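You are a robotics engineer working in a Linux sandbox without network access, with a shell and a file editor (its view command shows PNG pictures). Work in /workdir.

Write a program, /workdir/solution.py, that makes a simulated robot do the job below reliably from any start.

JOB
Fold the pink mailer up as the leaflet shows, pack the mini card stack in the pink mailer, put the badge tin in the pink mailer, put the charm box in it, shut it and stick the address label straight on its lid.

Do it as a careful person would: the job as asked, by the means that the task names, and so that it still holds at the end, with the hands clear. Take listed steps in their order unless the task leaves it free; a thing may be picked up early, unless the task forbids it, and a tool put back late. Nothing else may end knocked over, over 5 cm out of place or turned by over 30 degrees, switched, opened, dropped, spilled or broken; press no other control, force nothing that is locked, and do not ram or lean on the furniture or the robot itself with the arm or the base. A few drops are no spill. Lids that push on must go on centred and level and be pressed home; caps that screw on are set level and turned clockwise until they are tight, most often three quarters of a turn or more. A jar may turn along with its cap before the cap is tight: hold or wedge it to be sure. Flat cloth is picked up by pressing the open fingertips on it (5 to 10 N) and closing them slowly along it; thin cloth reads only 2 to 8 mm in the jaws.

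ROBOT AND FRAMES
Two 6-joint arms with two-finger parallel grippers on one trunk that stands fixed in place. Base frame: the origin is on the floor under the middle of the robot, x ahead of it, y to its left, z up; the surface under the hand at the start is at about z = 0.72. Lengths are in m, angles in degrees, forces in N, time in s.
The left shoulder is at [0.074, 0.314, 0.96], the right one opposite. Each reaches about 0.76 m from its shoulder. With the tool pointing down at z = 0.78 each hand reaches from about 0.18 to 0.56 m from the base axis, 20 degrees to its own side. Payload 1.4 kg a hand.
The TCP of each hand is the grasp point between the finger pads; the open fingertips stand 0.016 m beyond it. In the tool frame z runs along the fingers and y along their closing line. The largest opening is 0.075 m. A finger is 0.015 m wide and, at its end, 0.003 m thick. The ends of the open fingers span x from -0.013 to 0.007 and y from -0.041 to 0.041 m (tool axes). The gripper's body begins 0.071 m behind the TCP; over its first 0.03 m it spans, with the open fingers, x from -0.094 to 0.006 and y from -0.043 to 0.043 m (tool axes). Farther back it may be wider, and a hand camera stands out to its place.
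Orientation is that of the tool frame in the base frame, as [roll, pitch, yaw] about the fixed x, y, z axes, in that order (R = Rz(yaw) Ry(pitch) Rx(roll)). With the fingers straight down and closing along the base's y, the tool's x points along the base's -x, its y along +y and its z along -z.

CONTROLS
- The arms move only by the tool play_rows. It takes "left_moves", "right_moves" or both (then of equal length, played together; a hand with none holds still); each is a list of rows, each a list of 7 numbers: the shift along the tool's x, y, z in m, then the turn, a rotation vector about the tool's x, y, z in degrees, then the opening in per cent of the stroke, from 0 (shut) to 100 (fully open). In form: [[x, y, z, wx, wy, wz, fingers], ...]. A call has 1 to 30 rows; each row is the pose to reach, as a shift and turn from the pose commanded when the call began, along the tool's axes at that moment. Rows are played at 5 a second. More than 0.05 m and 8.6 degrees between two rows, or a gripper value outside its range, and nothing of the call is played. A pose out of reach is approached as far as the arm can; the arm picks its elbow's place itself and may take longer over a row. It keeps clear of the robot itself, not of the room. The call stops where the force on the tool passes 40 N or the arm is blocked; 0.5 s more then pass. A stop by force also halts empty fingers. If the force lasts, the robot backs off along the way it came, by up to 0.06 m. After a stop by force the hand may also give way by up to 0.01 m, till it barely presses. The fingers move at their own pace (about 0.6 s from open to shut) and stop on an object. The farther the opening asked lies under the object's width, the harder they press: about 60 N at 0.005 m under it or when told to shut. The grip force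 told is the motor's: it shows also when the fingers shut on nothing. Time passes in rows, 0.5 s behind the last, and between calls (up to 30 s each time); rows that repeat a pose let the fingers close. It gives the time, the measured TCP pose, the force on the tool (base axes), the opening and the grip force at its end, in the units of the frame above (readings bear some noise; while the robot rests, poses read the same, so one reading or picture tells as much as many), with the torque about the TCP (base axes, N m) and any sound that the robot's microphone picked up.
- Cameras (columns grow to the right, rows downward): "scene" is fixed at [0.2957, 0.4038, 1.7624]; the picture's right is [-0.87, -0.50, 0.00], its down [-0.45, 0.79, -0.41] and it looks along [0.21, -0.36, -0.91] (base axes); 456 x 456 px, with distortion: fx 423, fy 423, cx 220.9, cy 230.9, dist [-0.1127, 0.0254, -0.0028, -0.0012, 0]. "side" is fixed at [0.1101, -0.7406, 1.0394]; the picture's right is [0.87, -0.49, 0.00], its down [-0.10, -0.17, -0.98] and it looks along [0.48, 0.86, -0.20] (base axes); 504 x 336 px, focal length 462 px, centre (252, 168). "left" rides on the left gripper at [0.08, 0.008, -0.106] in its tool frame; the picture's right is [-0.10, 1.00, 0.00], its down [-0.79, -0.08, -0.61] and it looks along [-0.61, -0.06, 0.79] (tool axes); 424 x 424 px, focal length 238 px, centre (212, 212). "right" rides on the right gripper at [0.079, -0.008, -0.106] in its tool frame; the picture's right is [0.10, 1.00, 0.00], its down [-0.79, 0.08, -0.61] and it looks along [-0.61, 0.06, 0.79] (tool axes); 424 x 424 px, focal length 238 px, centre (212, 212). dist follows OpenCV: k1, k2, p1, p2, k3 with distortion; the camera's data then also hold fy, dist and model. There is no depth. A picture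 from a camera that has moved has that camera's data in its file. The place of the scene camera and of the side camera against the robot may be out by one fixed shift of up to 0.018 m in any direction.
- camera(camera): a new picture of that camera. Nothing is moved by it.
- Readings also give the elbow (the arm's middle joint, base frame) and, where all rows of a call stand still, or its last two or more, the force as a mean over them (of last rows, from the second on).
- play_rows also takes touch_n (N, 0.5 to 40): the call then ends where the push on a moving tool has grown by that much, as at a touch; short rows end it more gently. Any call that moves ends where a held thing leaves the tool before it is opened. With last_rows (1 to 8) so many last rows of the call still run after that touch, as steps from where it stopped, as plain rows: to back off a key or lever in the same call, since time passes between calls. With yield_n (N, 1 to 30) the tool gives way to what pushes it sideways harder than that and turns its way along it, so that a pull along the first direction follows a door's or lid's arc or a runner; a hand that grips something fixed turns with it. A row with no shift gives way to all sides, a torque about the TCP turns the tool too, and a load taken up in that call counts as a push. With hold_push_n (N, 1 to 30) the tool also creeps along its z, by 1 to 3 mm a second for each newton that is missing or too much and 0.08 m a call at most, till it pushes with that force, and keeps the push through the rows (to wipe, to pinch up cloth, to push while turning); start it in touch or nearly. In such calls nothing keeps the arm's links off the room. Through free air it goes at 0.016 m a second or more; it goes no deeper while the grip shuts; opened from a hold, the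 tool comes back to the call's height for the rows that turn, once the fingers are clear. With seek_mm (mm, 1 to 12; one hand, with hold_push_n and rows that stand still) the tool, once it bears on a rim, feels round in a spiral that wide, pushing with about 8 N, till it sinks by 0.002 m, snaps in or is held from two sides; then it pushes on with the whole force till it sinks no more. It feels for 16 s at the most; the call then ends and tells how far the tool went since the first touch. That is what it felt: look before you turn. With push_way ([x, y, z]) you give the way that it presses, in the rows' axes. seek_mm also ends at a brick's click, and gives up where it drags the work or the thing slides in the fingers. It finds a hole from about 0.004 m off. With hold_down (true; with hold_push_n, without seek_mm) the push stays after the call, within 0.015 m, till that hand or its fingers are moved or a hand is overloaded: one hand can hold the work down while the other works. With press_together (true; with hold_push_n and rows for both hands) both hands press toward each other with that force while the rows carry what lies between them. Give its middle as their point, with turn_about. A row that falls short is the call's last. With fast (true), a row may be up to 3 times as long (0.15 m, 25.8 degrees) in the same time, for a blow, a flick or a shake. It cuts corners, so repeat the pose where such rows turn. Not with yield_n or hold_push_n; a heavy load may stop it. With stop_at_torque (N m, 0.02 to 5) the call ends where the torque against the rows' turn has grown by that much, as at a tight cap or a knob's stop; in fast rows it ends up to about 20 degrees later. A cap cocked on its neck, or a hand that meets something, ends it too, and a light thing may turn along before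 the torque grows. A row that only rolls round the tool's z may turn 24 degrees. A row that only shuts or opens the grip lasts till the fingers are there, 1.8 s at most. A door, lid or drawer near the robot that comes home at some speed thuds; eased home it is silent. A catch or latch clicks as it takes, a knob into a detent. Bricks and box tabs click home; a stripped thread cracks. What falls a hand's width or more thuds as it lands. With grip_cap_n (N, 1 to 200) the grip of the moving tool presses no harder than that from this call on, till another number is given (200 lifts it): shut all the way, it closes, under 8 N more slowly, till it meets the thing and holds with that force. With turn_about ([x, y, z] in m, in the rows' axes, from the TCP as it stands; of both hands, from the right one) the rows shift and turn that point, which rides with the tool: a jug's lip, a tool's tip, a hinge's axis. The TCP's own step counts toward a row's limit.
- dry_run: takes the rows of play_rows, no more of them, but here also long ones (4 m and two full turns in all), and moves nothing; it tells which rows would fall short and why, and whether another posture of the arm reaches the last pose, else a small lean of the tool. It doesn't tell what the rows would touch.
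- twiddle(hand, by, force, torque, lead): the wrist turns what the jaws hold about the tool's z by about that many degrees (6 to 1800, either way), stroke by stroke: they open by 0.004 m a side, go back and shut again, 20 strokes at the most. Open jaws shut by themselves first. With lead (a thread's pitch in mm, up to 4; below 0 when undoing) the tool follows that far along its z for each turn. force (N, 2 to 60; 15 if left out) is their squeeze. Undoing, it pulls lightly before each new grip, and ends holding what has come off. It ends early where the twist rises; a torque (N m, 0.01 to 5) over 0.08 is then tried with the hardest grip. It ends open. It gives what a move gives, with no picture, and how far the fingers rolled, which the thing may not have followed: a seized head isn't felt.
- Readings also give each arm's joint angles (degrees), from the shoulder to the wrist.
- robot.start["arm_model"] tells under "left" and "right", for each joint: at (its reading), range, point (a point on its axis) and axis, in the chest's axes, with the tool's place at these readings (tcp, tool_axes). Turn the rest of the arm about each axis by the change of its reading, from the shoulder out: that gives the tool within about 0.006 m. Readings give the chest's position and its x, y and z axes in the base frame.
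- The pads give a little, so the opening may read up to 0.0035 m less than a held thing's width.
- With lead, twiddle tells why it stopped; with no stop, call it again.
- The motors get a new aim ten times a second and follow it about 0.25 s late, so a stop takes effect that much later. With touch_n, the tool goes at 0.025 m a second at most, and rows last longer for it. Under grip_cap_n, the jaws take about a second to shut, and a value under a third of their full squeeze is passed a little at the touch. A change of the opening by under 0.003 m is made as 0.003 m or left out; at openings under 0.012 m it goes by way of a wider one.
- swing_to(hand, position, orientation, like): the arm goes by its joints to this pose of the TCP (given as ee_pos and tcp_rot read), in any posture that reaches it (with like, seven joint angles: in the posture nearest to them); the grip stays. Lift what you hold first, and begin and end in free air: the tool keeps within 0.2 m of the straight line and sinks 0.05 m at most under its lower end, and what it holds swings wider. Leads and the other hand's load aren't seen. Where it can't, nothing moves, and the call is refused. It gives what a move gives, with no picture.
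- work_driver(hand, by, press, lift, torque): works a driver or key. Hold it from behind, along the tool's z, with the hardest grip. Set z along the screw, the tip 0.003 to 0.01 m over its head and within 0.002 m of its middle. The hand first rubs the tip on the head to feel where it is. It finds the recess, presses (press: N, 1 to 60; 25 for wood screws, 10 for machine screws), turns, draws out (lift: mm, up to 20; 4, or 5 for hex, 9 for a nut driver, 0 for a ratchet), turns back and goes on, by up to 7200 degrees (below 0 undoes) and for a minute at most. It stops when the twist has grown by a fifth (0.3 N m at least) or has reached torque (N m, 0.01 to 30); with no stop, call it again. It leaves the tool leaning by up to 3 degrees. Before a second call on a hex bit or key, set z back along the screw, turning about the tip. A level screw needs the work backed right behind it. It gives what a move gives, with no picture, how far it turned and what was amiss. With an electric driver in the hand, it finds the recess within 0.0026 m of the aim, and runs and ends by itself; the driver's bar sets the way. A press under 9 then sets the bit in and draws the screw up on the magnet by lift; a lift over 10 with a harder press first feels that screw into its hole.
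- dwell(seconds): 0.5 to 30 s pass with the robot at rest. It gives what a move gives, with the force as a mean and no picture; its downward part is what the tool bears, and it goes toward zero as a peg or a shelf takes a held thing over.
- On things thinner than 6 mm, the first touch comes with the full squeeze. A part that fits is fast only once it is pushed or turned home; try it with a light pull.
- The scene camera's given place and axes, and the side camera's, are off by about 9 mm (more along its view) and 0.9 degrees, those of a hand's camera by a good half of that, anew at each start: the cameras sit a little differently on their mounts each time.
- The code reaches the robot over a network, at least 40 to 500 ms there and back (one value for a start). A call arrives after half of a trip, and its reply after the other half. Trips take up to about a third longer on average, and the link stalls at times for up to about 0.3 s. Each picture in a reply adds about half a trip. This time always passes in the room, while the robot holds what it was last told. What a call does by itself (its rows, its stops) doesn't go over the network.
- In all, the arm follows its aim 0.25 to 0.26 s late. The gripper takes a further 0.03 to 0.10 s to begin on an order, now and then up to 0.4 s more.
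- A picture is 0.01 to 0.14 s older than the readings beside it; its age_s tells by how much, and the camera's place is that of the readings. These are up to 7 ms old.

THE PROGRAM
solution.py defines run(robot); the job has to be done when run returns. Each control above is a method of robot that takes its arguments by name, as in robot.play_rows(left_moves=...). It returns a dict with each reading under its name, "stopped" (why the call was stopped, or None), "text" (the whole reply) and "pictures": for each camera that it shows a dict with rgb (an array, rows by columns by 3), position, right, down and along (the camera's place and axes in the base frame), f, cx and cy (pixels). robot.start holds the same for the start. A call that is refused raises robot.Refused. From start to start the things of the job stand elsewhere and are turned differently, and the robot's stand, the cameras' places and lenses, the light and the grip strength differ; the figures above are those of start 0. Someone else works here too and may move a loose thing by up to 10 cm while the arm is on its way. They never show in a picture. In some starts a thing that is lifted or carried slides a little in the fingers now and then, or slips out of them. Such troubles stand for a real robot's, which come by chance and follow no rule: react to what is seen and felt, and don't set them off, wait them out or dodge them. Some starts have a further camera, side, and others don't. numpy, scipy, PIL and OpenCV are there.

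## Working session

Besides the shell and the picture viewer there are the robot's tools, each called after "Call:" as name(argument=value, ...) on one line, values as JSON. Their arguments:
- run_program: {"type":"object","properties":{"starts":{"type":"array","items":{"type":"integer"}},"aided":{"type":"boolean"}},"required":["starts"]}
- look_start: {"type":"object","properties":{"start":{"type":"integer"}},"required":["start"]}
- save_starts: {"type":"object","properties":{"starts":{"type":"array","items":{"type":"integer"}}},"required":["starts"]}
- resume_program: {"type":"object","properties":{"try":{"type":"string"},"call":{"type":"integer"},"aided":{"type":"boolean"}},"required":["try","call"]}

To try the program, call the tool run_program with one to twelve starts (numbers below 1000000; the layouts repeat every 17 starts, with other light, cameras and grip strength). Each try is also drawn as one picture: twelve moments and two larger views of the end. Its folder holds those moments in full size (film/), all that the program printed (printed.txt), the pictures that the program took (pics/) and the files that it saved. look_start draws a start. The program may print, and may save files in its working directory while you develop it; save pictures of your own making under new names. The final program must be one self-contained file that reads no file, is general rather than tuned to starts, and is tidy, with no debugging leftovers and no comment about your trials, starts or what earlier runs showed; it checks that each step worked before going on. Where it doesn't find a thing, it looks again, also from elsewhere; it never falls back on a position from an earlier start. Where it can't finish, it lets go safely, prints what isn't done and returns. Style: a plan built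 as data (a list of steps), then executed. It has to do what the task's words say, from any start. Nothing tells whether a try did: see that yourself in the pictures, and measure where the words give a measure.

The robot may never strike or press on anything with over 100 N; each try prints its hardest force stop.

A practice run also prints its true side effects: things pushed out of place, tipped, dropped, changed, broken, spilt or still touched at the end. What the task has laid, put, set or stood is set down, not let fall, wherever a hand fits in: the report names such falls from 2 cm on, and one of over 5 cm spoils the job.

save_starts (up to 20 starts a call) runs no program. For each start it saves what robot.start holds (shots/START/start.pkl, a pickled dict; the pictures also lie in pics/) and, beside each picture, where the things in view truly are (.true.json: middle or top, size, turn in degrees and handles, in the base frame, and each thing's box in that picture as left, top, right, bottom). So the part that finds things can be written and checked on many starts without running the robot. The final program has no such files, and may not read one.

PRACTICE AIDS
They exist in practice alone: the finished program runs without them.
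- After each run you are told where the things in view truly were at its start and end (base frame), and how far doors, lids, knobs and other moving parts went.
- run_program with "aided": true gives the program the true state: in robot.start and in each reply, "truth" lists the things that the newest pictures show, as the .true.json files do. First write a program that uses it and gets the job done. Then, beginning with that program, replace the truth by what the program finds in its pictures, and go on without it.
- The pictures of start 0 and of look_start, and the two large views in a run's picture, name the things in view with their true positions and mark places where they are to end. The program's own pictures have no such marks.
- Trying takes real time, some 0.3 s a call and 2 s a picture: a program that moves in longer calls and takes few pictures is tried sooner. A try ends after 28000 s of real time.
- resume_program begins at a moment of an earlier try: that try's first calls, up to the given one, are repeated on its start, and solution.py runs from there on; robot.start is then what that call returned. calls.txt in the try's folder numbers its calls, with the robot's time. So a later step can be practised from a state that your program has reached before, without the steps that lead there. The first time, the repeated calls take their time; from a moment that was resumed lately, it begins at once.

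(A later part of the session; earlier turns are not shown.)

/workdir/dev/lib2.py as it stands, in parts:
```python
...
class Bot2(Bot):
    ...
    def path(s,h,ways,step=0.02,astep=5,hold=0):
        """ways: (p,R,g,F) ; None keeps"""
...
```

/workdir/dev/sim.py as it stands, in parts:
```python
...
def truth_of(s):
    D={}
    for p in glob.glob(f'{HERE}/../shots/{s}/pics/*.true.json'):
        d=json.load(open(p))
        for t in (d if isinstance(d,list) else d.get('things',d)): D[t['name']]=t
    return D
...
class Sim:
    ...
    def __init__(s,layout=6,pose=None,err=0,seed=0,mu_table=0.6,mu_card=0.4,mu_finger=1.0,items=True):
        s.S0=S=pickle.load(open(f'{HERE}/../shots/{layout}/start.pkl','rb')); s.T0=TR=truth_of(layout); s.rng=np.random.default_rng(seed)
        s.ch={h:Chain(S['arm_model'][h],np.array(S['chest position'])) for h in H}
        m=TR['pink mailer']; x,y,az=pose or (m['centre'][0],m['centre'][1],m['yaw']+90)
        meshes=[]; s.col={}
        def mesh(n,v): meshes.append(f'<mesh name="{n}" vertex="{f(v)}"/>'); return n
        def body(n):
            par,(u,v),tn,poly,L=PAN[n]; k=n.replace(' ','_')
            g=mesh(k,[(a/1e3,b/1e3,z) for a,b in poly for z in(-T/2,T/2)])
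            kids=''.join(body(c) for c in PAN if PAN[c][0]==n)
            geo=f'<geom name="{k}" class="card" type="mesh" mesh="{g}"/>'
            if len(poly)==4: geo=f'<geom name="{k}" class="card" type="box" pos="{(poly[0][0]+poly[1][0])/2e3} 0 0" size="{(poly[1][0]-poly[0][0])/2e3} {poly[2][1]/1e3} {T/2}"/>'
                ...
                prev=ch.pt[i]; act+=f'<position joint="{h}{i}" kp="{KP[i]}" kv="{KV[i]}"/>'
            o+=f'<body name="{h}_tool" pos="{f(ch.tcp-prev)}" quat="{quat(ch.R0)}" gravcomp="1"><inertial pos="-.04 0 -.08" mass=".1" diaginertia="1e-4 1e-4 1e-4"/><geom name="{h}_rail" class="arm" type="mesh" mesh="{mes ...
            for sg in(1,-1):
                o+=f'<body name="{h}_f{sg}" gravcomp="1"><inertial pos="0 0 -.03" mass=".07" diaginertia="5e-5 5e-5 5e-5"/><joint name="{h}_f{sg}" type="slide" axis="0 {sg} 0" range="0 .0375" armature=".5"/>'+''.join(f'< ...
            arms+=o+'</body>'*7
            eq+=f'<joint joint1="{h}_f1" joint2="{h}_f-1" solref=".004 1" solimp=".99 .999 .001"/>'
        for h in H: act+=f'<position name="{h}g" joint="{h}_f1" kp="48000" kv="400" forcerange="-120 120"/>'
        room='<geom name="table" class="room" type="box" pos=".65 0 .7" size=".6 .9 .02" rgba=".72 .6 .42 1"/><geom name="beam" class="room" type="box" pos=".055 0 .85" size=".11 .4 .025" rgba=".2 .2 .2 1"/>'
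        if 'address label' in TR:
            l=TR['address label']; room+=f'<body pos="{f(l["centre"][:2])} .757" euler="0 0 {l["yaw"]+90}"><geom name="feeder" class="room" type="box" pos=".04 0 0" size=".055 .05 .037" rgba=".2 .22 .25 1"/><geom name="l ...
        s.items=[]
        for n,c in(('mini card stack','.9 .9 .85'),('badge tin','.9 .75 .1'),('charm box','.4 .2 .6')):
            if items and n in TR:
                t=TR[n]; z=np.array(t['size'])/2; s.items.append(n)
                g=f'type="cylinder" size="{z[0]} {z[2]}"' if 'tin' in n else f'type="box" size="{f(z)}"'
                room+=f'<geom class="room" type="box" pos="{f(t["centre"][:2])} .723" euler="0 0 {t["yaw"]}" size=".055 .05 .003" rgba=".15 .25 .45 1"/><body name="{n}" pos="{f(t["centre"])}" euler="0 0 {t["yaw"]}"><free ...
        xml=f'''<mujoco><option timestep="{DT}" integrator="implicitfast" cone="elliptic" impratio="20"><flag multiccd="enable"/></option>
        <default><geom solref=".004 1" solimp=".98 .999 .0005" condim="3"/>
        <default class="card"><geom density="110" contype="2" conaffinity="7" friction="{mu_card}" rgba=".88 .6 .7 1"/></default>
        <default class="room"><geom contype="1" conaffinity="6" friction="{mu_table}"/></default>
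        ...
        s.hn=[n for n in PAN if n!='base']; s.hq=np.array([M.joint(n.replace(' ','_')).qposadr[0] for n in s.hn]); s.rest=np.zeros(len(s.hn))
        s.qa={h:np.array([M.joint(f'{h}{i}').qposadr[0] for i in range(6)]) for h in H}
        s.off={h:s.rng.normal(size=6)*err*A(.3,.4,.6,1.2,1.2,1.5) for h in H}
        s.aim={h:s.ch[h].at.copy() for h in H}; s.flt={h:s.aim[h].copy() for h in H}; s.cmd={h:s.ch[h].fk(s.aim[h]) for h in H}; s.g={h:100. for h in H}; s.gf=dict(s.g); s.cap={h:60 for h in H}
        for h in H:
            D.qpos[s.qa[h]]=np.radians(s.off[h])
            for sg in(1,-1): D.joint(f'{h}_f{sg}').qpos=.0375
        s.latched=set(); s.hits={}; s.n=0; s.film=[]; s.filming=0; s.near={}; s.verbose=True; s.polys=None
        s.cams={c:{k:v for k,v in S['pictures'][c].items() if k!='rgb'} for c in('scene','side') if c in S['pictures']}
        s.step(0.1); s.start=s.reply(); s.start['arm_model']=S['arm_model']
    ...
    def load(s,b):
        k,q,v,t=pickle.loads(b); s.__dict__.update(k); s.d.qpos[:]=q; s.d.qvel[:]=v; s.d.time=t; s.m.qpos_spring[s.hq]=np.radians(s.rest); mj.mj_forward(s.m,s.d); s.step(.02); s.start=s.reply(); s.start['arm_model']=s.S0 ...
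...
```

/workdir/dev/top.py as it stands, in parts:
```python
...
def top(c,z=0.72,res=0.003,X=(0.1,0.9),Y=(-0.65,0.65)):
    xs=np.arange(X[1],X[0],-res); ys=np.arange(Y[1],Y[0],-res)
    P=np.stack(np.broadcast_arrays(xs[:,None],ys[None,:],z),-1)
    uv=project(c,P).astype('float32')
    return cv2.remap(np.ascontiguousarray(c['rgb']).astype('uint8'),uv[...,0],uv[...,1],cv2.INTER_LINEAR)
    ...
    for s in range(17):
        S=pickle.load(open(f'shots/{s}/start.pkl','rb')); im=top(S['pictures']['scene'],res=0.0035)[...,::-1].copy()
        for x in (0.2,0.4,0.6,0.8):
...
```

```bash
cd /workdir && for r in 010_start6 012_start6 013_start6 015_start0; do echo == $r; grep -v "^truly\|^$" runs/$r/printed.txt | cut -c1-170 | head -42; cat runs/$r/out.txt 2>/dev/null | cut -c1-150 | head -40; done
```

```text
== 010_start6
#2  r tip [-67.1 -37.6   1.7] cmd [-70. -40. -30.] rerr [ 0.4 -0.1  0.1] F [ 0.1 -5.5 17.3] w 0.0 {} [([0.379, 0.035, 0.721], -98.0, 0)] 
lean 10
#4 down l tip [-74.8 141.7   2.2] cmd [-78.  142.9  -4. ] rerr [-0.5 -0.4 -0.2] F [-0.9  0.7  6.3] w 0.0 {} [([0.379, 0.035, 0.721], -98.0, 0)] 
#5 in l tip [-76.8 126.3   3.9] cmd [-78.  117.9   3.2] rerr [ 1.5 -0.5  0.6] F [-1.9  4.3  1.2] w 0.0 {} [([0.379, 0.035, 0.721], -98.0, 0)] 
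#6 up l tip [-77.1 126.8   4.9] cmd [-78.  117.9   9.2] rerr [ 1.6 -0.3  0.6] F [ 1.4  2.4 -2.2] w 0.0 {} [([0.379, 0.035, 0.721], -98.0, 0)] 
#7 up l tip [-77.  126.4   9.1] cmd [-78.  117.9  14.2] rerr [ 1.6 -0.2  0.6] F [-0.3  1.6 -2.2] w 0.0 {'lfe': 5.6} [([0.379, 0.035, 0.722], -98.0, 0)] 
#8 up l tip [-81.1 121.1  15. ] cmd [-78.  117.9  20.2] rerr [ 0.8  0.5 -0. ] F [ 0.   0.7 -1.7] w 0.0 {} [([0.379, 0.035, 0.722], -98.0, 0)] 
lean 3
#10 down l tip [-74.7 143.4   1.9] cmd [-78.  143.   -4.7] rerr [ 0.5 -0.6 -0. ] F [-0.2  0.8  6.8] w 0.0 {} [([0.379, 0.035, 0.722], -98.0, 0)] 
#11 in l tip [-77.8 127.6   3.1] cmd [-78.  118.    2.8] rerr [ 2.  -0.2  0.3] F [-1.3  2.8  1.7] w 0.0 {} [([0.379, 0.035, 0.722], -98.0, 0)] 
#12 up l tip [-78.4 127.9   3.7] cmd [-78.  118.    8.8] rerr [2.  0.  0.3] F [ 0.2  1.9 -1.4] w 0.0 {} [([0.379, 0.035, 0.722], -98.0, 0)] 
#13 up l tip [-78.5 127.6   7.4] cmd [-78.  118.   13.8] rerr [2.  0.  0.3] F [ 0.2  1.9 -2.5] w 0.0 {'lfe': 4.7} [([0.379, 0.035, 0.722], -98.0, 0)] 
#14 up l tip [-81.2 122.5  14.6] cmd [-78.  118.   19.8] rerr [ 1.   0.7 -0.1] F [-0.6  0.2 -2.1] w 0.0 {} [([0.379, 0.035, 0.722], -98.0, 0)] 
lean 18
#16 down l tip [-78.4 142.5   2.4] cmd [-78.  142.7  -3.1] rerr [-0.5  0.2 -0. ] F [-1.9  1.3  5. ] w 0.0 {} [([0.379, 0.035, 0.722], -98.0, 0)] 
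#17 in l tip [-77.6 125.7   4.6] cmd [-78.  117.7   3.5] rerr [ 1.  -0.5  0.3] F [-1.8  4.3  1.4] w 0.0 {} [([0.379, 0.035, 0.722], -98.0, 0)] 
#18 up l tip [-77.6 125.8   6.6] cmd [-78.  117.7   9.5] rerr [ 1.2 -0.1  0.4] F [-0.3  1.9 -1.4] w 0.0 {'lfe': 2.5} [([0.379, 0.035, 0.722], -98.0, 0)] 
#19 up l tip [-79.6 122.7   9.8] cmd [-78.  117.7  14.5] rerr [0.9 0.4 0. ] F [ 0.1  0.4 -1.5] w 0.0 {} [([0.379, 0.035, 0.722], -98.0, 0)] 
#20 up l tip [-80.6 122.4  15.4] cmd [-78.  117.7  20.5] rerr [0.9 0.7 0. ] F [ 0.8  0.1 -2. ] w 0.0 {} [([0.379, 0.035, 0.722], -98.0, 0)] 
#21 40 l tip [-82.  111.7  31.5] cmd [-78.  107.2  36.4] rerr [ 0.7  0.9 -0.1] F [-0.1  0.2 -1.9] w 0.0 {} [([0.379, 0.035, 0.722], -98.0, 0)] 
#22 56 l tip [-81.8 102.   40.1] cmd [-78.   97.9  44.8] rerr [ 0.7  0.8 -0.1] F [-1.   2.3 -1. ] w 0.0 {} [([0.379, 0.035, 0.722], -98.0, 0)] 
== 012_start6
#2  r tip [-67.1 -37.6   1.7] cmd [-70. -40. -30.] rerr [ 0.4 -0.1  0.1] F [ 0.1 -5.5 17.3] w 0.0 {} [([0.379, 0.035, 0.721], -98.0, 0)] 
lean 3
#4 down l tip [-75.6 132.1   1.7] cmd [-78.  133.   -4.7] rerr [-0.3 -0.4 -0.1] F [-1.5  1.1  6.4] w 0.0 {} [([0.379, 0.035, 0.721], -98.0, 0)] 
#5 in l tip [-75.7 125.3   2.9] cmd [-78.   99.    2.7] rerr [ 5.4 -0.6  1.5] F [-1.5  8.5  4. ] w 0.0 {} [([0.379, 0.035, 0.721], -98.0, 0)] 
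#6 arc l tip [-80.5  93.   38.2] cmd [-78.   87.1  43.4] rerr [ 1.2  0.5 -0.1] F [ 0.9  0.4 -2.4] w 0.0 {} [([0.378, 0.036, 0.722], -97.0, 0)] 
#7 out l tip [-77.7 133.9  29.4] cmd [-78.  133.   30.3] rerr [0.9 0.1 0. ] F [ 2.7 -0.3 -1.2] w 0.0 {} [([0.378, 0.036, 0.722], -97.0, 0)] 
lean 3
#9 down l tip [-75.2 133.9   1.9] cmd [-78.  133.   -4.7] rerr [ 0.7 -0.6  0.1] F [-0.4  1.4  6.7] w 0.0 {} [([0.378, 0.036, 0.722], -97.0, 0)] 
#10 in l tip [-76.5 125.    2.8] cmd [-78.   99.    2.8] rerr [ 5.2 -0.7  1.5] F [-0.2  8.1  3. ] w 0.0 {} [([0.378, 0.036, 0.722], -97.0, 0)] 
#11 arc l tip [-80.8  92.6  38.6] cmd [-78.   87.1  43.5] rerr [ 1.3  0.5 -0.2] F [-1.6  0.8 -1.1] w 0.0 {} [([0.377, 0.036, 0.722], -96.0, 0)] 
#12 out l tip [-77.4 134.2  29.9] cmd [-78.  133.   30.3] rerr [ 0.9 -0.1 -0. ] F [ 1.6 -0.3  0.3] w 0.0 {} [([0.377, 0.036, 0.722], -96.0, 0)] 
lean -6
#14 down l tip [-73.9 133.2   1.8] cmd [-78.  133.   -5.6] rerr [ 0.7 -0.5  0.2] F [-0.6  0.7  8. ] w 0.0 {} [([0.377, 0.036, 0.722], -96.0, 0)] 
#15 in l tip [-73.9 125.7   2.2] cmd [-78.   99.    2.7] rerr [ 5.1 -0.5  1.9] F [-1.2  9.2  6.7] w 0.0 {} [([0.377, 0.036, 0.722], -96.0, 0)] 
#16 arc l tip [-81.7  93.1  37.7] cmd [-78.   87.1  43.4] rerr [1.  0.5 0.1] F [ 0.   0.  -2.1] w 0.0 {'lfe': 1.0} [([0.376, 0.036, 0.722], -96.0, 0)] 
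#17 out l tip [-74.2 134.4  33.5] cmd [-78.  133.   29.4] rerr [ 0.5 -0.8  0.1] F [0.1 0.1 1.1] w 0.0 {'lfe': 1.0} [([0.376, 0.036, 0.722], -96.0, 0)] 
lean 10
#19 down l tip [-74.4 130.9   2.4] cmd [-78.  132.9  -4. ] rerr [-0.7 -0.7  0.1] F [0.2 0.1 4.6] w 0.0 {} [([0.376, 0.037, 0.722], -96.0, 0)] 
#20 in l tip [-75.5 123.5   3. ] cmd [-78.   98.9   3.5] rerr [ 4.7 -1.1  1.4] F [-0.3  6.6  1.9] w 0.0 {} [([0.376, 0.037, 0.722], -96.0, 0)] 
#21 arc l tip [-80.7  92.1  38.8] cmd [-78.   87.1  44.2] rerr [ 0.9  0.4 -0.2] F [-0.7  0.6 -1.5] w 0.0 {'lfe': 3.0} [([0.375, 0.037, 0.722], -95.0, 0)] 
#22 out l tip [-77.9 132.2  29.2] cmd [-78.  132.9  31. ] rerr [ 0.5  0.2 -0.1] F [ 1.4 -1.6 -1.2] w 0.0 {'lfe': 3.0} [([0.375, 0.037, 0.722], -95.0, 0)] 
== 013_start6
T0 1798280378.28872
#2  l tip [ 2.3 44.8  0.8] cmd [ -0.  50. -35.] rerr [-1.6  0.4 -0.6] F [-2.7  2.  15.6] w 0.0447 {} [([0.379, 0.035, 0.721], -98.0, 0)] 
Traceback (most recent call last):
  File "solution.py", line 140, in run
    r=scoop(names,U,A(0,1,0),-0.04,0.0515,0.062,160,3,12)
  File "solution.py", line 130, in scoop
    p,R,_=P(L+0.022,0.03,9); b.swing(W,p,R)
                             ~~~~~~~^^^^^^^
  File "solution.py", line 30, in swing
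    r=s.call('swing_to',hand=h,position=[float(x) for x in p],orientation=rpy_of(R),**k); s.cmd[h]=(np.array(p,float),R); return r
  File "solution.py", line 20, in call
    r=getattr(s.r,name)(**k); s.n+=1
Refused: it found no way there; nothing moved
== 015_start0
T0 1798280739.9431574
#2  l tip [12.3 41.   3. ] cmd [ 10.  45. -35.] rerr [-0.8 -0.2 -0.6] F [-6.7  3.6 13.8] w 0.0451 {} [([0.454, 0.009, 0.721], -91.0, 0)] 
#5 down u79.2 z0.0 c80,-5 F-0.7,1.0 [0.0]
#6 in u57.0 z0.2 c40,1 F3.5,0.4 [0.0]
#7 up u56.6 z-0.9 c39,6 F-0.7,-2.0 [0.0]
#8 up u55.2 z-1.6 c38,9 F1.3,-0.8 [0.1]
#9 up u45.2 z5.8 c38,12 F-0.5,-0.6 [1.1]
#10 out u65.6 z28.8 c62,35 F-0.3,-1.8 [1.1]
#12 down u79.3 z0.0 c80,-5 F-0.3,0.8 [1.1]
#13 in u51.9 z1.5 c40,1 F3.4,0.8 [0.1]
#14 up u33.5 z5.2 c34,6 F-1.7,-0.2 [0.1]
#15 up u34.2 z4.5 c33,9 F-1.8,-1.8 [0.1]
#16 up u33.3 z8.5 c33,12 F-0.6,-0.3 [0.1]
#17 out u66.3 z27.2 c62,35 F0.9,-1.4 [0.1]
#19 down u80.9 z-1.9 c80,-5 F1.3,1.8 [0.1]
#20 in u55.5 z-0.5 c40,-1 F5.0,1.9 [0.0]
#21 up u55.3 z-1.8 c37,4 F0.4,-1.2 [0.0]
#22 up u53.1 z-1.8 c37,7 F1.3,-0.5 [0.4]
#23 up u42.5 z5.6 c36,10 F-0.1,0.4 [0.8]
#24 out u65.3 z27.6 c62,35 F0.3,-1.2 [0.8]
#28 down u149.6 z-0.3 c150,-5 F0.6,0.7 [0.1, -0.0, -0.0]
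#29 in u114.1 z2.4 c110,1 F1.7,1.2 [0.0, -0.0, -0.0]
#30 up u96.1 z6.9 c96,6 F0.7,0.2 [0.0, -0.0, -0.0]
#31 up u95.0 z10.0 c96,9 F-0.7,-0.3 [0.0, -0.0, -0.0]
#32 up u94.8 z13.1 c96,12 F-0.9,0.4 [0.0, -0.0, -0.0]
#33 out u131.3 z31.4 c132,35 F0.4,-0.8 [0.0, -0.0, -0.0]
#35 down u149.7 z-0.6 c150,-5 F0.6,1.0 [0.0, -0.0, -0.0]
#36 in u112.4 z3.7 c110,0 F1.0,1.0 [0.0, -0.0, -0.0]
#37 up u94.2 z7.2 c94,5 F0.5,0.8 [0.0, -0.0, -0.0]
#38 up u93.2 z10.2 c94,8 F-0.4,1.3 [0.0, -0.0, -0.0]
#39 up u93.7 z13.1 c94,11 F-0.4,1.2 [0.0, -0.0, -0.0]
#40 out u133.2 z32.2 c132,35 F-0.3,0.4 [0.0, -0.0, -0.0]
real 154.3815417289734 1798280894.3247008
```

```bash
cd /workdir && python3 - <<'EOF'
import sys; sys.path.insert(0,'dev')
from sim import *
from top import *
ims=[]
for s in range(17):
    T=truth_of(s); g=lambda n: (T[n]['centre'][:2],T[n]['yaw']) if n in T else None
    m=T['pink mailer']; print(s,m['centre'][:2],'az',m['yaw']+90,'label',g('address label'),'cards',g('mini card stack'),'tin',g('badge tin'),'charm',g('charm box'))
    S=pickle.load(open(f'shots/{s}/start.pkl','rb')); r=0.0036; im=top(S['pictures']['scene'],res=r,X=(0.05,0.9),Y=(-0.62,0.55))[...,::-1].copy()
    for x in (0.2,0.4,0.6,0.8):
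        for y in (-0.4,-0.2,0,0.2,0.4): cv2.drawMarker(im,(int((0.55-y)/r),int((0.9-x)/r)),(0,255,0),0,5)
    cv2.putText(im,str(s),(5,20),0,0.7,(0,255,255),2); ims.append(im)
ims+=[ims[0]*0]*3
cv2.imwrite('v/a.png',np.vstack([np.hstack(ims[i:i+4]) for i in range(0,20,4)]))
EOF
```

```text
0 [0.454, 0.009] az -1.0 label ([0.491, -0.324], -122.0) cards ([0.682, 0.254], -122.0) tin ([0.597, 0.292], -136.0) charm ([0.543, 0.369], -131.0)
1 [0.466, -0.103] az 8.0 label ([0.518, -0.432], -119.0) cards ([0.611, 0.164], -114.0) tin ([0.522, 0.188], -128.0) charm ([0.456, 0.257], -123.0)
2 [0.266, -0.216] az 24.0 label ([0.43, -0.528], -102.0) cards ([0.551, 0.203], -61.0) tin ([0.478, 0.147], -75.0) charm ([0.384, 0.135], -70.0)
3 [0.27, -0.141] az 28.0 label ([0.382, -0.495], -72.0) cards ([0.441, 0.16], -99.0) tin ([0.349, 0.16], -113.0) charm ([0.268, 0.209], -108.0)
4 [0.464, -0.037] az -14.0 label ([0.507, -0.438], -90.0) cards ([0.553, 0.348], -85.0) tin ([0.464, 0.327], -99.0) charm ([0.373, 0.355], -94.0)
5 [0.438, -0.15] az 35.0 label ([0.469, -0.506], -93.0) cards ([0.465, 0.209], 89.0) tin ([0.557, 0.221], 75.0) charm ([0.644, 0.182], 80.0)
6 [0.379, 0.035] az -8.0 label ([0.458, -0.385], -66.0) cards ([0.535, 0.41], 20.0) tin ([0.579, 0.329], 6.0) charm ([0.576, 0.234], 11.0)
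7 [0.278, -0.12] az 22.0 label ([0.348, -0.449], -116.0) cards ([0.409, 0.217], -80.0) tin ([0.322, 0.187], -94.0) charm ([0.229, 0.207], -89.0)
8 [0.42, -0.17] az -15.0 label ([0.456, -0.515], -55.0) cards ([0.36, 0.145], 112.0) tin ([0.44, 0.191], 98.0) charm ([0.534, 0.19], 103.0)
9 [0.256, -0.159] az 18.0 label ([0.37, -0.524], -60.0) cards ([0.37, 0.265], 76.0) tin ([0.462, 0.256], 62.0) charm ([0.538, 0.199], 67.0)
10 [0.343, -0.035] az -21.0 label ([0.381, -0.304], -101.0) cards ([0.353, 0.382], 81.0) tin ([0.445, 0.382], 67.0) charm ([0.526, 0.333], 72.0)
11 [0.309, -0.099] az -6.0 label ([0.422, -0.469], -90.0) cards ([0.588, 0.169], -105.0) tin ([0.497, 0.179], -119.0) charm ([0.421, 0.236], -114.0)
12 [0.273, -0.031] az 25.0 label ([0.388, -0.345], -98.0) cards ([0.356, 0.334], 82.0) tin ([0.448, 0.336], 68.0) charm ([0.53, 0.288], 73.0)
13 [0.333, -0.207] az -26.0 label ([0.439, -0.551], -80.0) cards ([0.4, 0.168], 100.0) tin ([0.488, 0.197], 86.0) charm ([0.58, 0.176], 91.0)
14 [0.421, -0.03] az -24.0 label ([0.516, -0.315], -88.0) cards ([0.392, 0.455], 1.0) tin ([0.407, 0.364], -13.0) charm ([0.372, 0.276], -8.0)
15 [0.407, -0.016] az -15.0 label ([0.425, -0.42], -100.0) cards ([0.285, 0.364], 99.0) tin ([0.373, 0.392], 85.0) charm ([0.466, 0.37], 90.0)
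16 [0.285, -0.21] az 11.0 label ([0.376, -0.505], -78.0) cards ([0.438, 0.1], -175.0) tin ([0.416, 0.19], 171.0) charm ([0.445, 0.28], 176.0)
```

View /workdir/v/a.png

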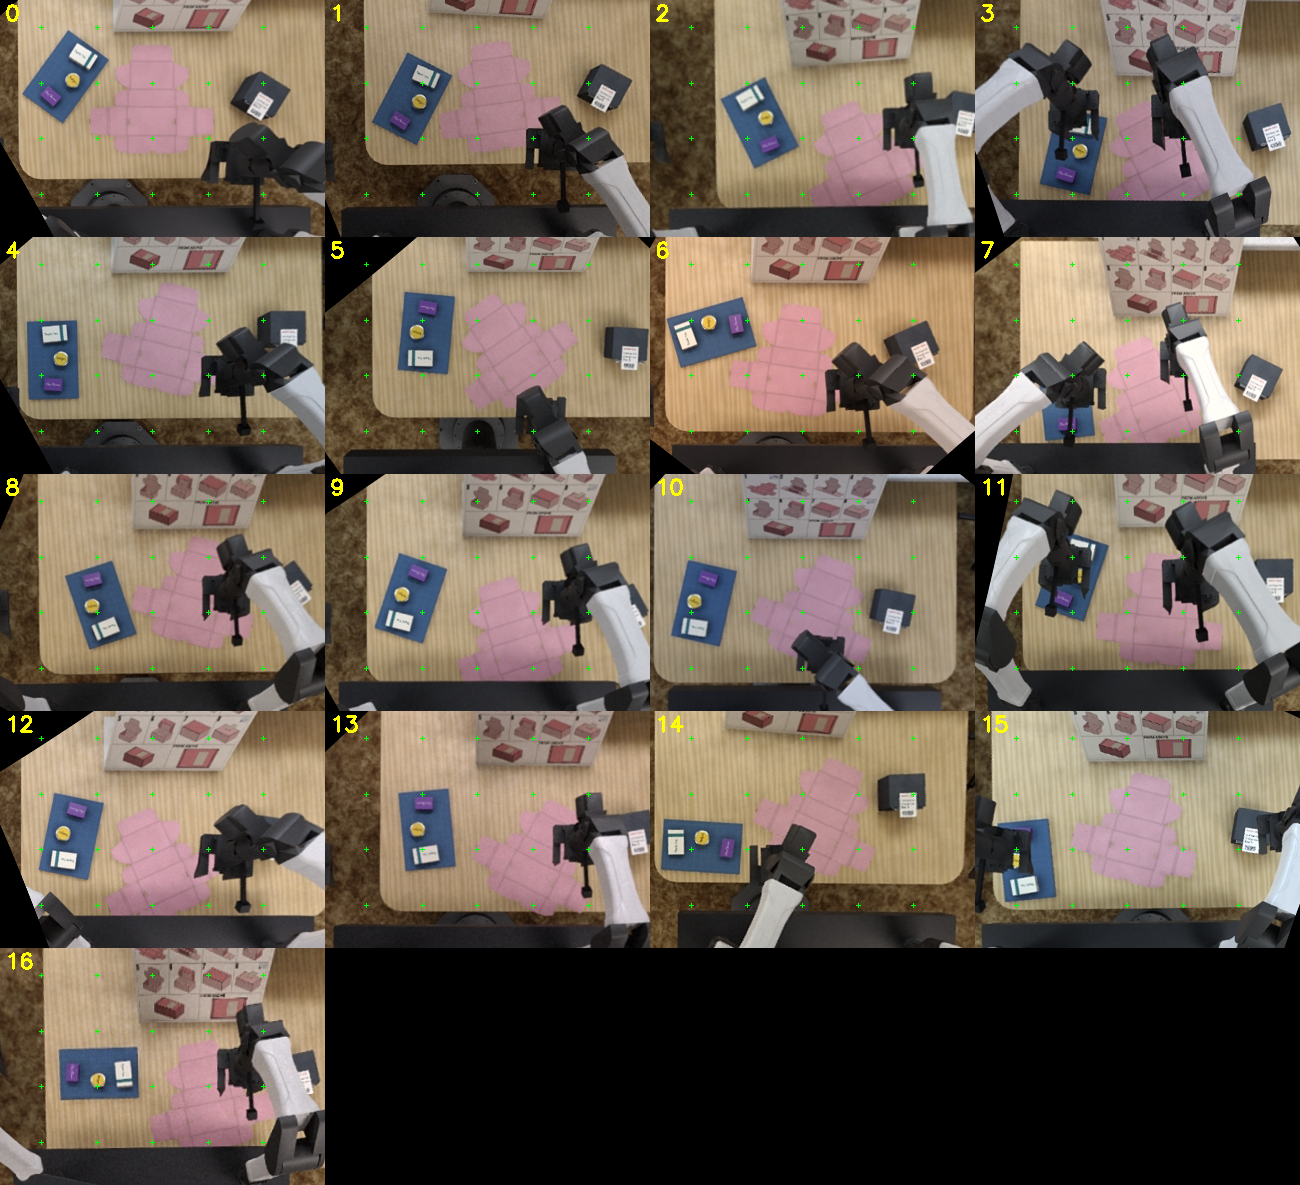

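```bash
cd /workdir; ls dev runs | head -100; wc -l dev/*.py
```

```text
dev:
arm.py
e1.py
e10.py
e11.py
e12.py
e13.py
e2.py
e3.py
e4.py
e5.py
e6.py
e7.py
e8.py
e9.py
kin.py
lib0.py
lib1.py
lib2.py
loc.py
mk.py
sim.py
t1.py
t2.py
t3.py
t4.py
t5.py
t6.py
top.py

runs:
002_start0
003_start0
004_start0
005_start6
006_start6
007_start23
007_start40
007_start6
008_start6
009_start6
010_start6
011_start6
012_start6
013_start23
013_start6
014_start6
015_start0
015_start17
016_start0
016_start17
017_start23
017_start6
018_start0
018_start17
018_start34
018_start51
019_start0
019_start17
020_start23
021_start23
021_start40
021_start6
022_start23
022_start40
022_start57
022_start6
    1 dev/arm.py
   24 dev/e1.py
   40 dev/e10.py
   23 dev/e11.py
   40 dev/e12.py
   34 dev/e13.py
   20 dev/e2.py
   18 dev/e3.py
   19 dev/e4.py
   36 dev/e5.py
   44 dev/e6.py
   23 dev/e7.py
   44 dev/e8.py
   36 dev/e9.py
   34 dev/kin.py
   67 dev/lib0.py
   14 dev/lib1.py
   35 dev/lib2.py
   11 dev/loc.py
    3 dev/mk.py
  259 dev/sim.py
    7 dev/t1.py
   19 dev/t2.py
   24 dev/t3.py
   18 dev/t4.py
   26 dev/t5.py
   16 dev/t6.py
   20 dev/top.py
  955 total
```

```bash
cd /workdir; cat dev/lib0.py dev/kin.py dev/lib1.py dev/lib2.py
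```

```text
import numpy as np, pickle, time, cv2
from scipy.spatial.transform import Rotation as Rot
np.set_printoptions(precision=4, suppress=True, linewidth=200)
def R_of(rpy): return Rot.from_euler('xyz',rpy,degrees=True).as_matrix()
def rpy_of(R): return Rot.from_matrix(R).as_euler('xyz',degrees=True).tolist()
def rot(ax,a): return Rot.from_euler(ax,a,degrees=True).as_matrix()
def rv(R): return np.degrees(Rot.from_matrix(R).as_rotvec())
def fromrv(v): return Rot.from_rotvec(np.radians(v)).as_matrix()
DOWN=R_of([180,0,180])
A=lambda *a: np.array(a,float)
class Bot:
    def __init__(s,robot):
        s.r=robot; s.last=robot.start; s.log=[]; s.n=0
        s.cmd={h:(np.array(s.last[h+'_ee_pos']),R_of(s.last[h+'_tcp_rot'])) for h in('left','right')}
        s.g={h:min(100,s.last[h+'_grip_width']/0.00075) for h in('left','right')}
        s.truth={}; s.upd(robot.start)
    def upd(s,r):
        for t in r.get('truth') or []: s.truth[t['name'].replace('pink mailer ','')]=t
    def call(s,name,**k):
        r=getattr(s.r,name)(**k); s.n+=1
        if 'time_s' in r: s.last=r
        s.upd(r)
        s.log.append((name,k,{a:b for a,b in r.items() if a!='text'},{h:s.cmd[h] for h in s.cmd}))
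        return r
    def save(s): pickle.dump(s.log,open('log.pkl','wb'))
    def pos(s,h): return np.array(s.last[h+'_ee_pos'])
    def R(s,h): return R_of(s.last[h+'_tcp_rot'])
    def F(s,h): return np.array(s.last[h+'_contact_force'])
    def swing(s,h,p,R,**k):
        r=s.call('swing_to',hand=h,position=[float(x) for x in p],orientation=rpy_of(R),**k); s.cmd[h]=(np.array(p,float),R); return r
    def pic(s,c): return s.call('camera',camera=c)['pictures'][c]
    def rows(s,h,poses):
        p0,R0=s.cmd[h]
        return [[*map(float,R0.T@(p-p0)),*map(float,rv(R0.T@R)),float(g)] for p,R,g in poses]
    def line(s,h,p=None,R=None,g=None,step=0.02,astep=6,n=None,hold=0):
        p0,R0=s.cmd[h]; p=p0 if p is None else np.array(p,float); R=R0 if R is None else R; g=s.g[h] if g is None else g
        w=rv(R0.T@R)
        n=n or max(1,int(np.ceil(max(np.linalg.norm(p-p0)/step,np.linalg.norm(w)/astep))))
        return [(p0+(p-p0)*k/n,R0@fromrv(w*k/n),g) for k in range(1,n+1)]+[(p,R,g)]*hold
    def play(s,**k):
        P={h:k.pop(h) for h in('left','right') if h in k}
        n=max(len(v) for v in P.values())
        for h in P: P[h]=P[h]+[P[h][-1]]*(n-len(P[h]))
        lim=3 if k.get('fast') else 1; Q={h:[] for h in P}
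        for i in range(n):
            prev={h:(P[h][i-1] if i else s.cmd[h]) for h in P}
            c=max(max(np.linalg.norm(P[h][i][0]-prev[h][0])/0.049,np.linalg.norm(rv(prev[h][1].T@P[h][i][1]))/8.5) for h in P)/lim; c=max(1,int(np.ceil(c)))
            for h in P:
                w=rv(prev[h][1].T@P[h][i][1]); Q[h]+=[(prev[h][0]+(P[h][i][0]-prev[h][0])*j/c,prev[h][1]@fromrv(w*j/c),P[h][i][2]) for j in range(1,c+1)]
        P=Q; n=max(len(v) for v in P.values())
        for i in range(0,n,30):
            r=s.call('play_rows',**{h+'_moves':s.rows(h,P[h][i:i+30]) for h in P},**k)
            for h in P:
                e=P[h][i:i+30][-1]; s.cmd[h]=(e[0],e[1]); s.g[h]=e[2]
            if r['stopped']:
                print('   STOP',r['stopped'])
                for h in P: s.cmd[h]=(s.pos(h),s.R(h))
                break
        return r
    def go(s,h,p=None,R=None,g=None,step=0.02,astep=6,n=None,hold=0,**k):
        return s.play(**{h:s.line(h,p,R,g,step,astep,n,hold)},**k)
    def by(s,h,d,**k): return s.go(h,s.cmd[h][0]+np.array(d),**k)
    def show(s,h,tag=''):
        print(f"#{s.n} t={s.last['time_s']} {tag} {h[0]} p",s.pos(h),'err',np.round(1000*(s.pos(h)-s.cmd[h][0]),1),'rerr',np.round(rv(s.R(h)@s.cmd[h][1].T),1),'F',s.F(h),'w',s.last[h+'_grip_width'])
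    def angles(s,tag=''):
        m=s.truth['pink mailer']
        print('   ',tag,'mailer',m['centre'],m['yaw'],m['tilt'],{''.join(w[0] for w in n.split()):t['now'] for n,t in s.truth.items() if 'now' in t and abs(t['now'])>0.9})
class Chain:
    """Arm kinematics from robot.start['arm_model']."""
    def __init__(s, m, chest):
        k=[0,1,3,4,5,6]
        s.at=np.array(m['at'])[k]; s.lim=np.array(m['range'])[k]
        s.pt=np.array(m['point'])[k]+chest; s.ax=np.array(m['axis'])[k]; s.ax/=np.linalg.norm(s.ax,axis=1)[:,None]
        s.tcp=np.array(m['tcp'])+chest; s.R0=Rot.from_matrix(np.array(m['tool_axes']).T).as_matrix()
        s.K=np.array([[[0,-a[2],a[1]],[a[2],0,-a[0]],[-a[1],a[0],0]] for a in s.ax]); s.K2=s.K@s.K
    def fk(s,q,full=False):
        R=np.eye(3); t=np.zeros(3); P=[];W=[]
        d=np.radians(q-s.at)
        for i in range(6):
            P.append(R@s.pt[i]+t); W.append(R@s.ax[i])
            Ri=np.eye(3)+np.sin(d[i])*s.K[i]+(1-np.cos(d[i]))*s.K2[i]
            t=t+R@(s.pt[i]-Ri@s.pt[i]); R=R@Ri
        p=R@s.tcp+t; Rt=R@s.R0
        if not full: return p,Rt
        P=np.array(P);W=np.array(W)
        return p,Rt,np.vstack([np.cross(W,p-P).T,W.T]),P
    def ik(s,p,R,q=None,margin=0,it=60):
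        if q is None:
            d=p-s.pt[0]; az=np.degrees(np.arctan2(d[1],d[0]))
            q=np.array([az*s.ax[0][2],40,80,40,90,0.])
        q=np.array(q,float)
        for _ in range(it):
            pc,Rc,J,_p=s.fk(q,True)
            e=np.r_[p-pc,0.2*Rot.from_matrix(R@Rc.T).as_rotvec()]; J[3:]*=0.2
            if np.linalg.norm(e)<1e-4: break
            dq=np.degrees(np.linalg.solve(J.T@J+1e-4*np.eye(6),J.T@e))
            q=np.clip(q+dq*min(1,25/np.abs(dq).max()),s.lim[:,0]+margin,s.lim[:,1]-margin)
        return q,np.linalg.norm(e)
def toolR(fin, lean=0, side=0):
    """Tool down, fin pointing to azimuth `fin`; lean>0 tips the fingers toward the fin's azimuth; side>0 tips them to the left of it."""
    return rot('z',fin)@rot('x',side)@rot('y',-lean)@DOWN
TIP=A(0.001,0,0.016)
class M:
    def __init__(s,b):
        m=b.truth['pink mailer']; s.o=A(m['centre'][0],m['centre'][1],0.72); s.az=m['yaw']+90; s.Rz=rot('z',s.az)
    def p(s,x,y,z): return s.o+s.Rz@A(x,y,z)
    def v(s,x,y,z): return s.Rz@A(x,y,z)
    def loc(s,p): return s.Rz.T@(p-s.o)
    def R(s,fin,lean=0,side=0): return toolR(s.az+fin,lean,side)
def tip(b,h): return b.pos(h)+b.R(h)@TIP
def at(p,R): return p-R@TIP
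def sh(b,m,h,tag=''):
    c=b.cmd[h][0]+b.cmd[h][1]@TIP
    print(f"#{b.n} {tag} {h[0]} tip",np.round(1000*m.loc(tip(b,h)),1),'cmd',np.round(1000*m.loc(c),1),'rerr',np.round(m.Rz.T@rv(b.R(h)@b.cmd[h][1].T),1),'F',np.round(m.Rz.T@b.F(h),1),'w',b.last[h+'_grip_width'],
          {''.join(w[0] for w in t['name'].split()[2:]):t['now'] for t in b.last.get('truth',[]) if 'now' in t and abs(t['now'])>0.9}, [(t['centre'],t['yaw'],t['tilt']) for t in b.last.get('truth',[]) if t['name']=='pink mailer'], b.last.get('sound') or '')
KP=np.array([80,80,80,20,20,20.]); DEAD=np.array([.27,.68,.42,.4,.5,.4]); JI=[0,1,3,4,5,6]
OUT=open('out.txt','w')
def say(*a): print(*a,file=OUT); OUT.flush()
class Bot2(Bot):
    """des = wanted pose; cmd = what is sent (with friction and force feed-forward)."""
    def __init__(s,robot):
        Bot.__init__(s,robot); S=robot.start
        s.ch={h:Chain(S['arm_model'][h],np.array(S['chest position'])) for h in('left','right')}
        s.des=dict(s.cmd); s.qd={h:s.q(h) for h in s.ch}; s.sg={h:np.zeros(6) for h in s.ch}; s.Fd={h:np.zeros(3) for h in s.ch}
    def q(s,h): return np.array(s.last[h+'_joint angles'])[JI]
    def swing(s,h,p,R,**k):
        r=Bot.swing(s,h,p,R,**k); s.des[h]=s.cmd[h]; s.qd[h]=s.ch[h].ik(p,R,s.q(h))[0]; s.sg[h]=np.zeros(6); s.Fd[h]=np.zeros(3); return r
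    def comp(s,h,p,R,g,F):
        ch=s.ch[h]; q,e=ch.ik(p,R,s.qd[h])
        if e>2e-3: say('   ik short',round(e,4),q.round(0))
        s.sg[h]=np.clip(s.sg[h]+(q-s.qd[h])/0.15,-1,1); s.qd[h]=q; s.des[h]=(p,R); s.Fd[h]=F
        J=ch.fk(q,True)[2]
        tau=J[:3].T@F+J[3:].T@np.cross(R@TIP,F)
        return (*ch.fk(q+DEAD*s.sg[h]+np.degrees(tau/KP)),g)
    def path(s,h,ways,step=0.02,astep=5,hold=0):
        """ways: (p,R,g,F) ; None keeps"""
        out=[]; g0=s.g[h]
        for w in ways:
            p,R,g,F=(list(w)+[None]*4)[:4]; p0,R0=s.des[h]; F0=s.Fd[h]
            p=p0 if p is None else np.array(p,float); R=R0 if R is None else R; g0=g0 if g is None else g; F=F0 if F is None else np.array(F,float)
            d=rv(R0.T@R); n=max(1,int(np.ceil(max(np.linalg.norm(p-p0)/step,np.linalg.norm(d)/astep,np.linalg.norm(F-F0)/5)-1e-6)))
            out+=[s.comp(h,p0+(p-p0)*k/n,R0@fromrv(d*k/n),g0,F0+(F-F0)*k/n) for k in range(1,n+1)]
        return out+[out[-1]]*hold
    def mv(s,h,*ways,step=0.02,astep=5,hold=0,**k):
        r=s.play(**{h:s.path(h,ways,step,astep,hold)},**k)
        if r['stopped']: s.des[h]=s.cmd[h]; s.qd[h]=s.q(h); s.Fd[h]=np.zeros(3); say('   STOP',r['stopped'])
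        for k in r:
            if 'short' in k: say('   SHORT',r[k])
        if r.get('sound'): say('   SOUND',r['sound'])
        return r
```

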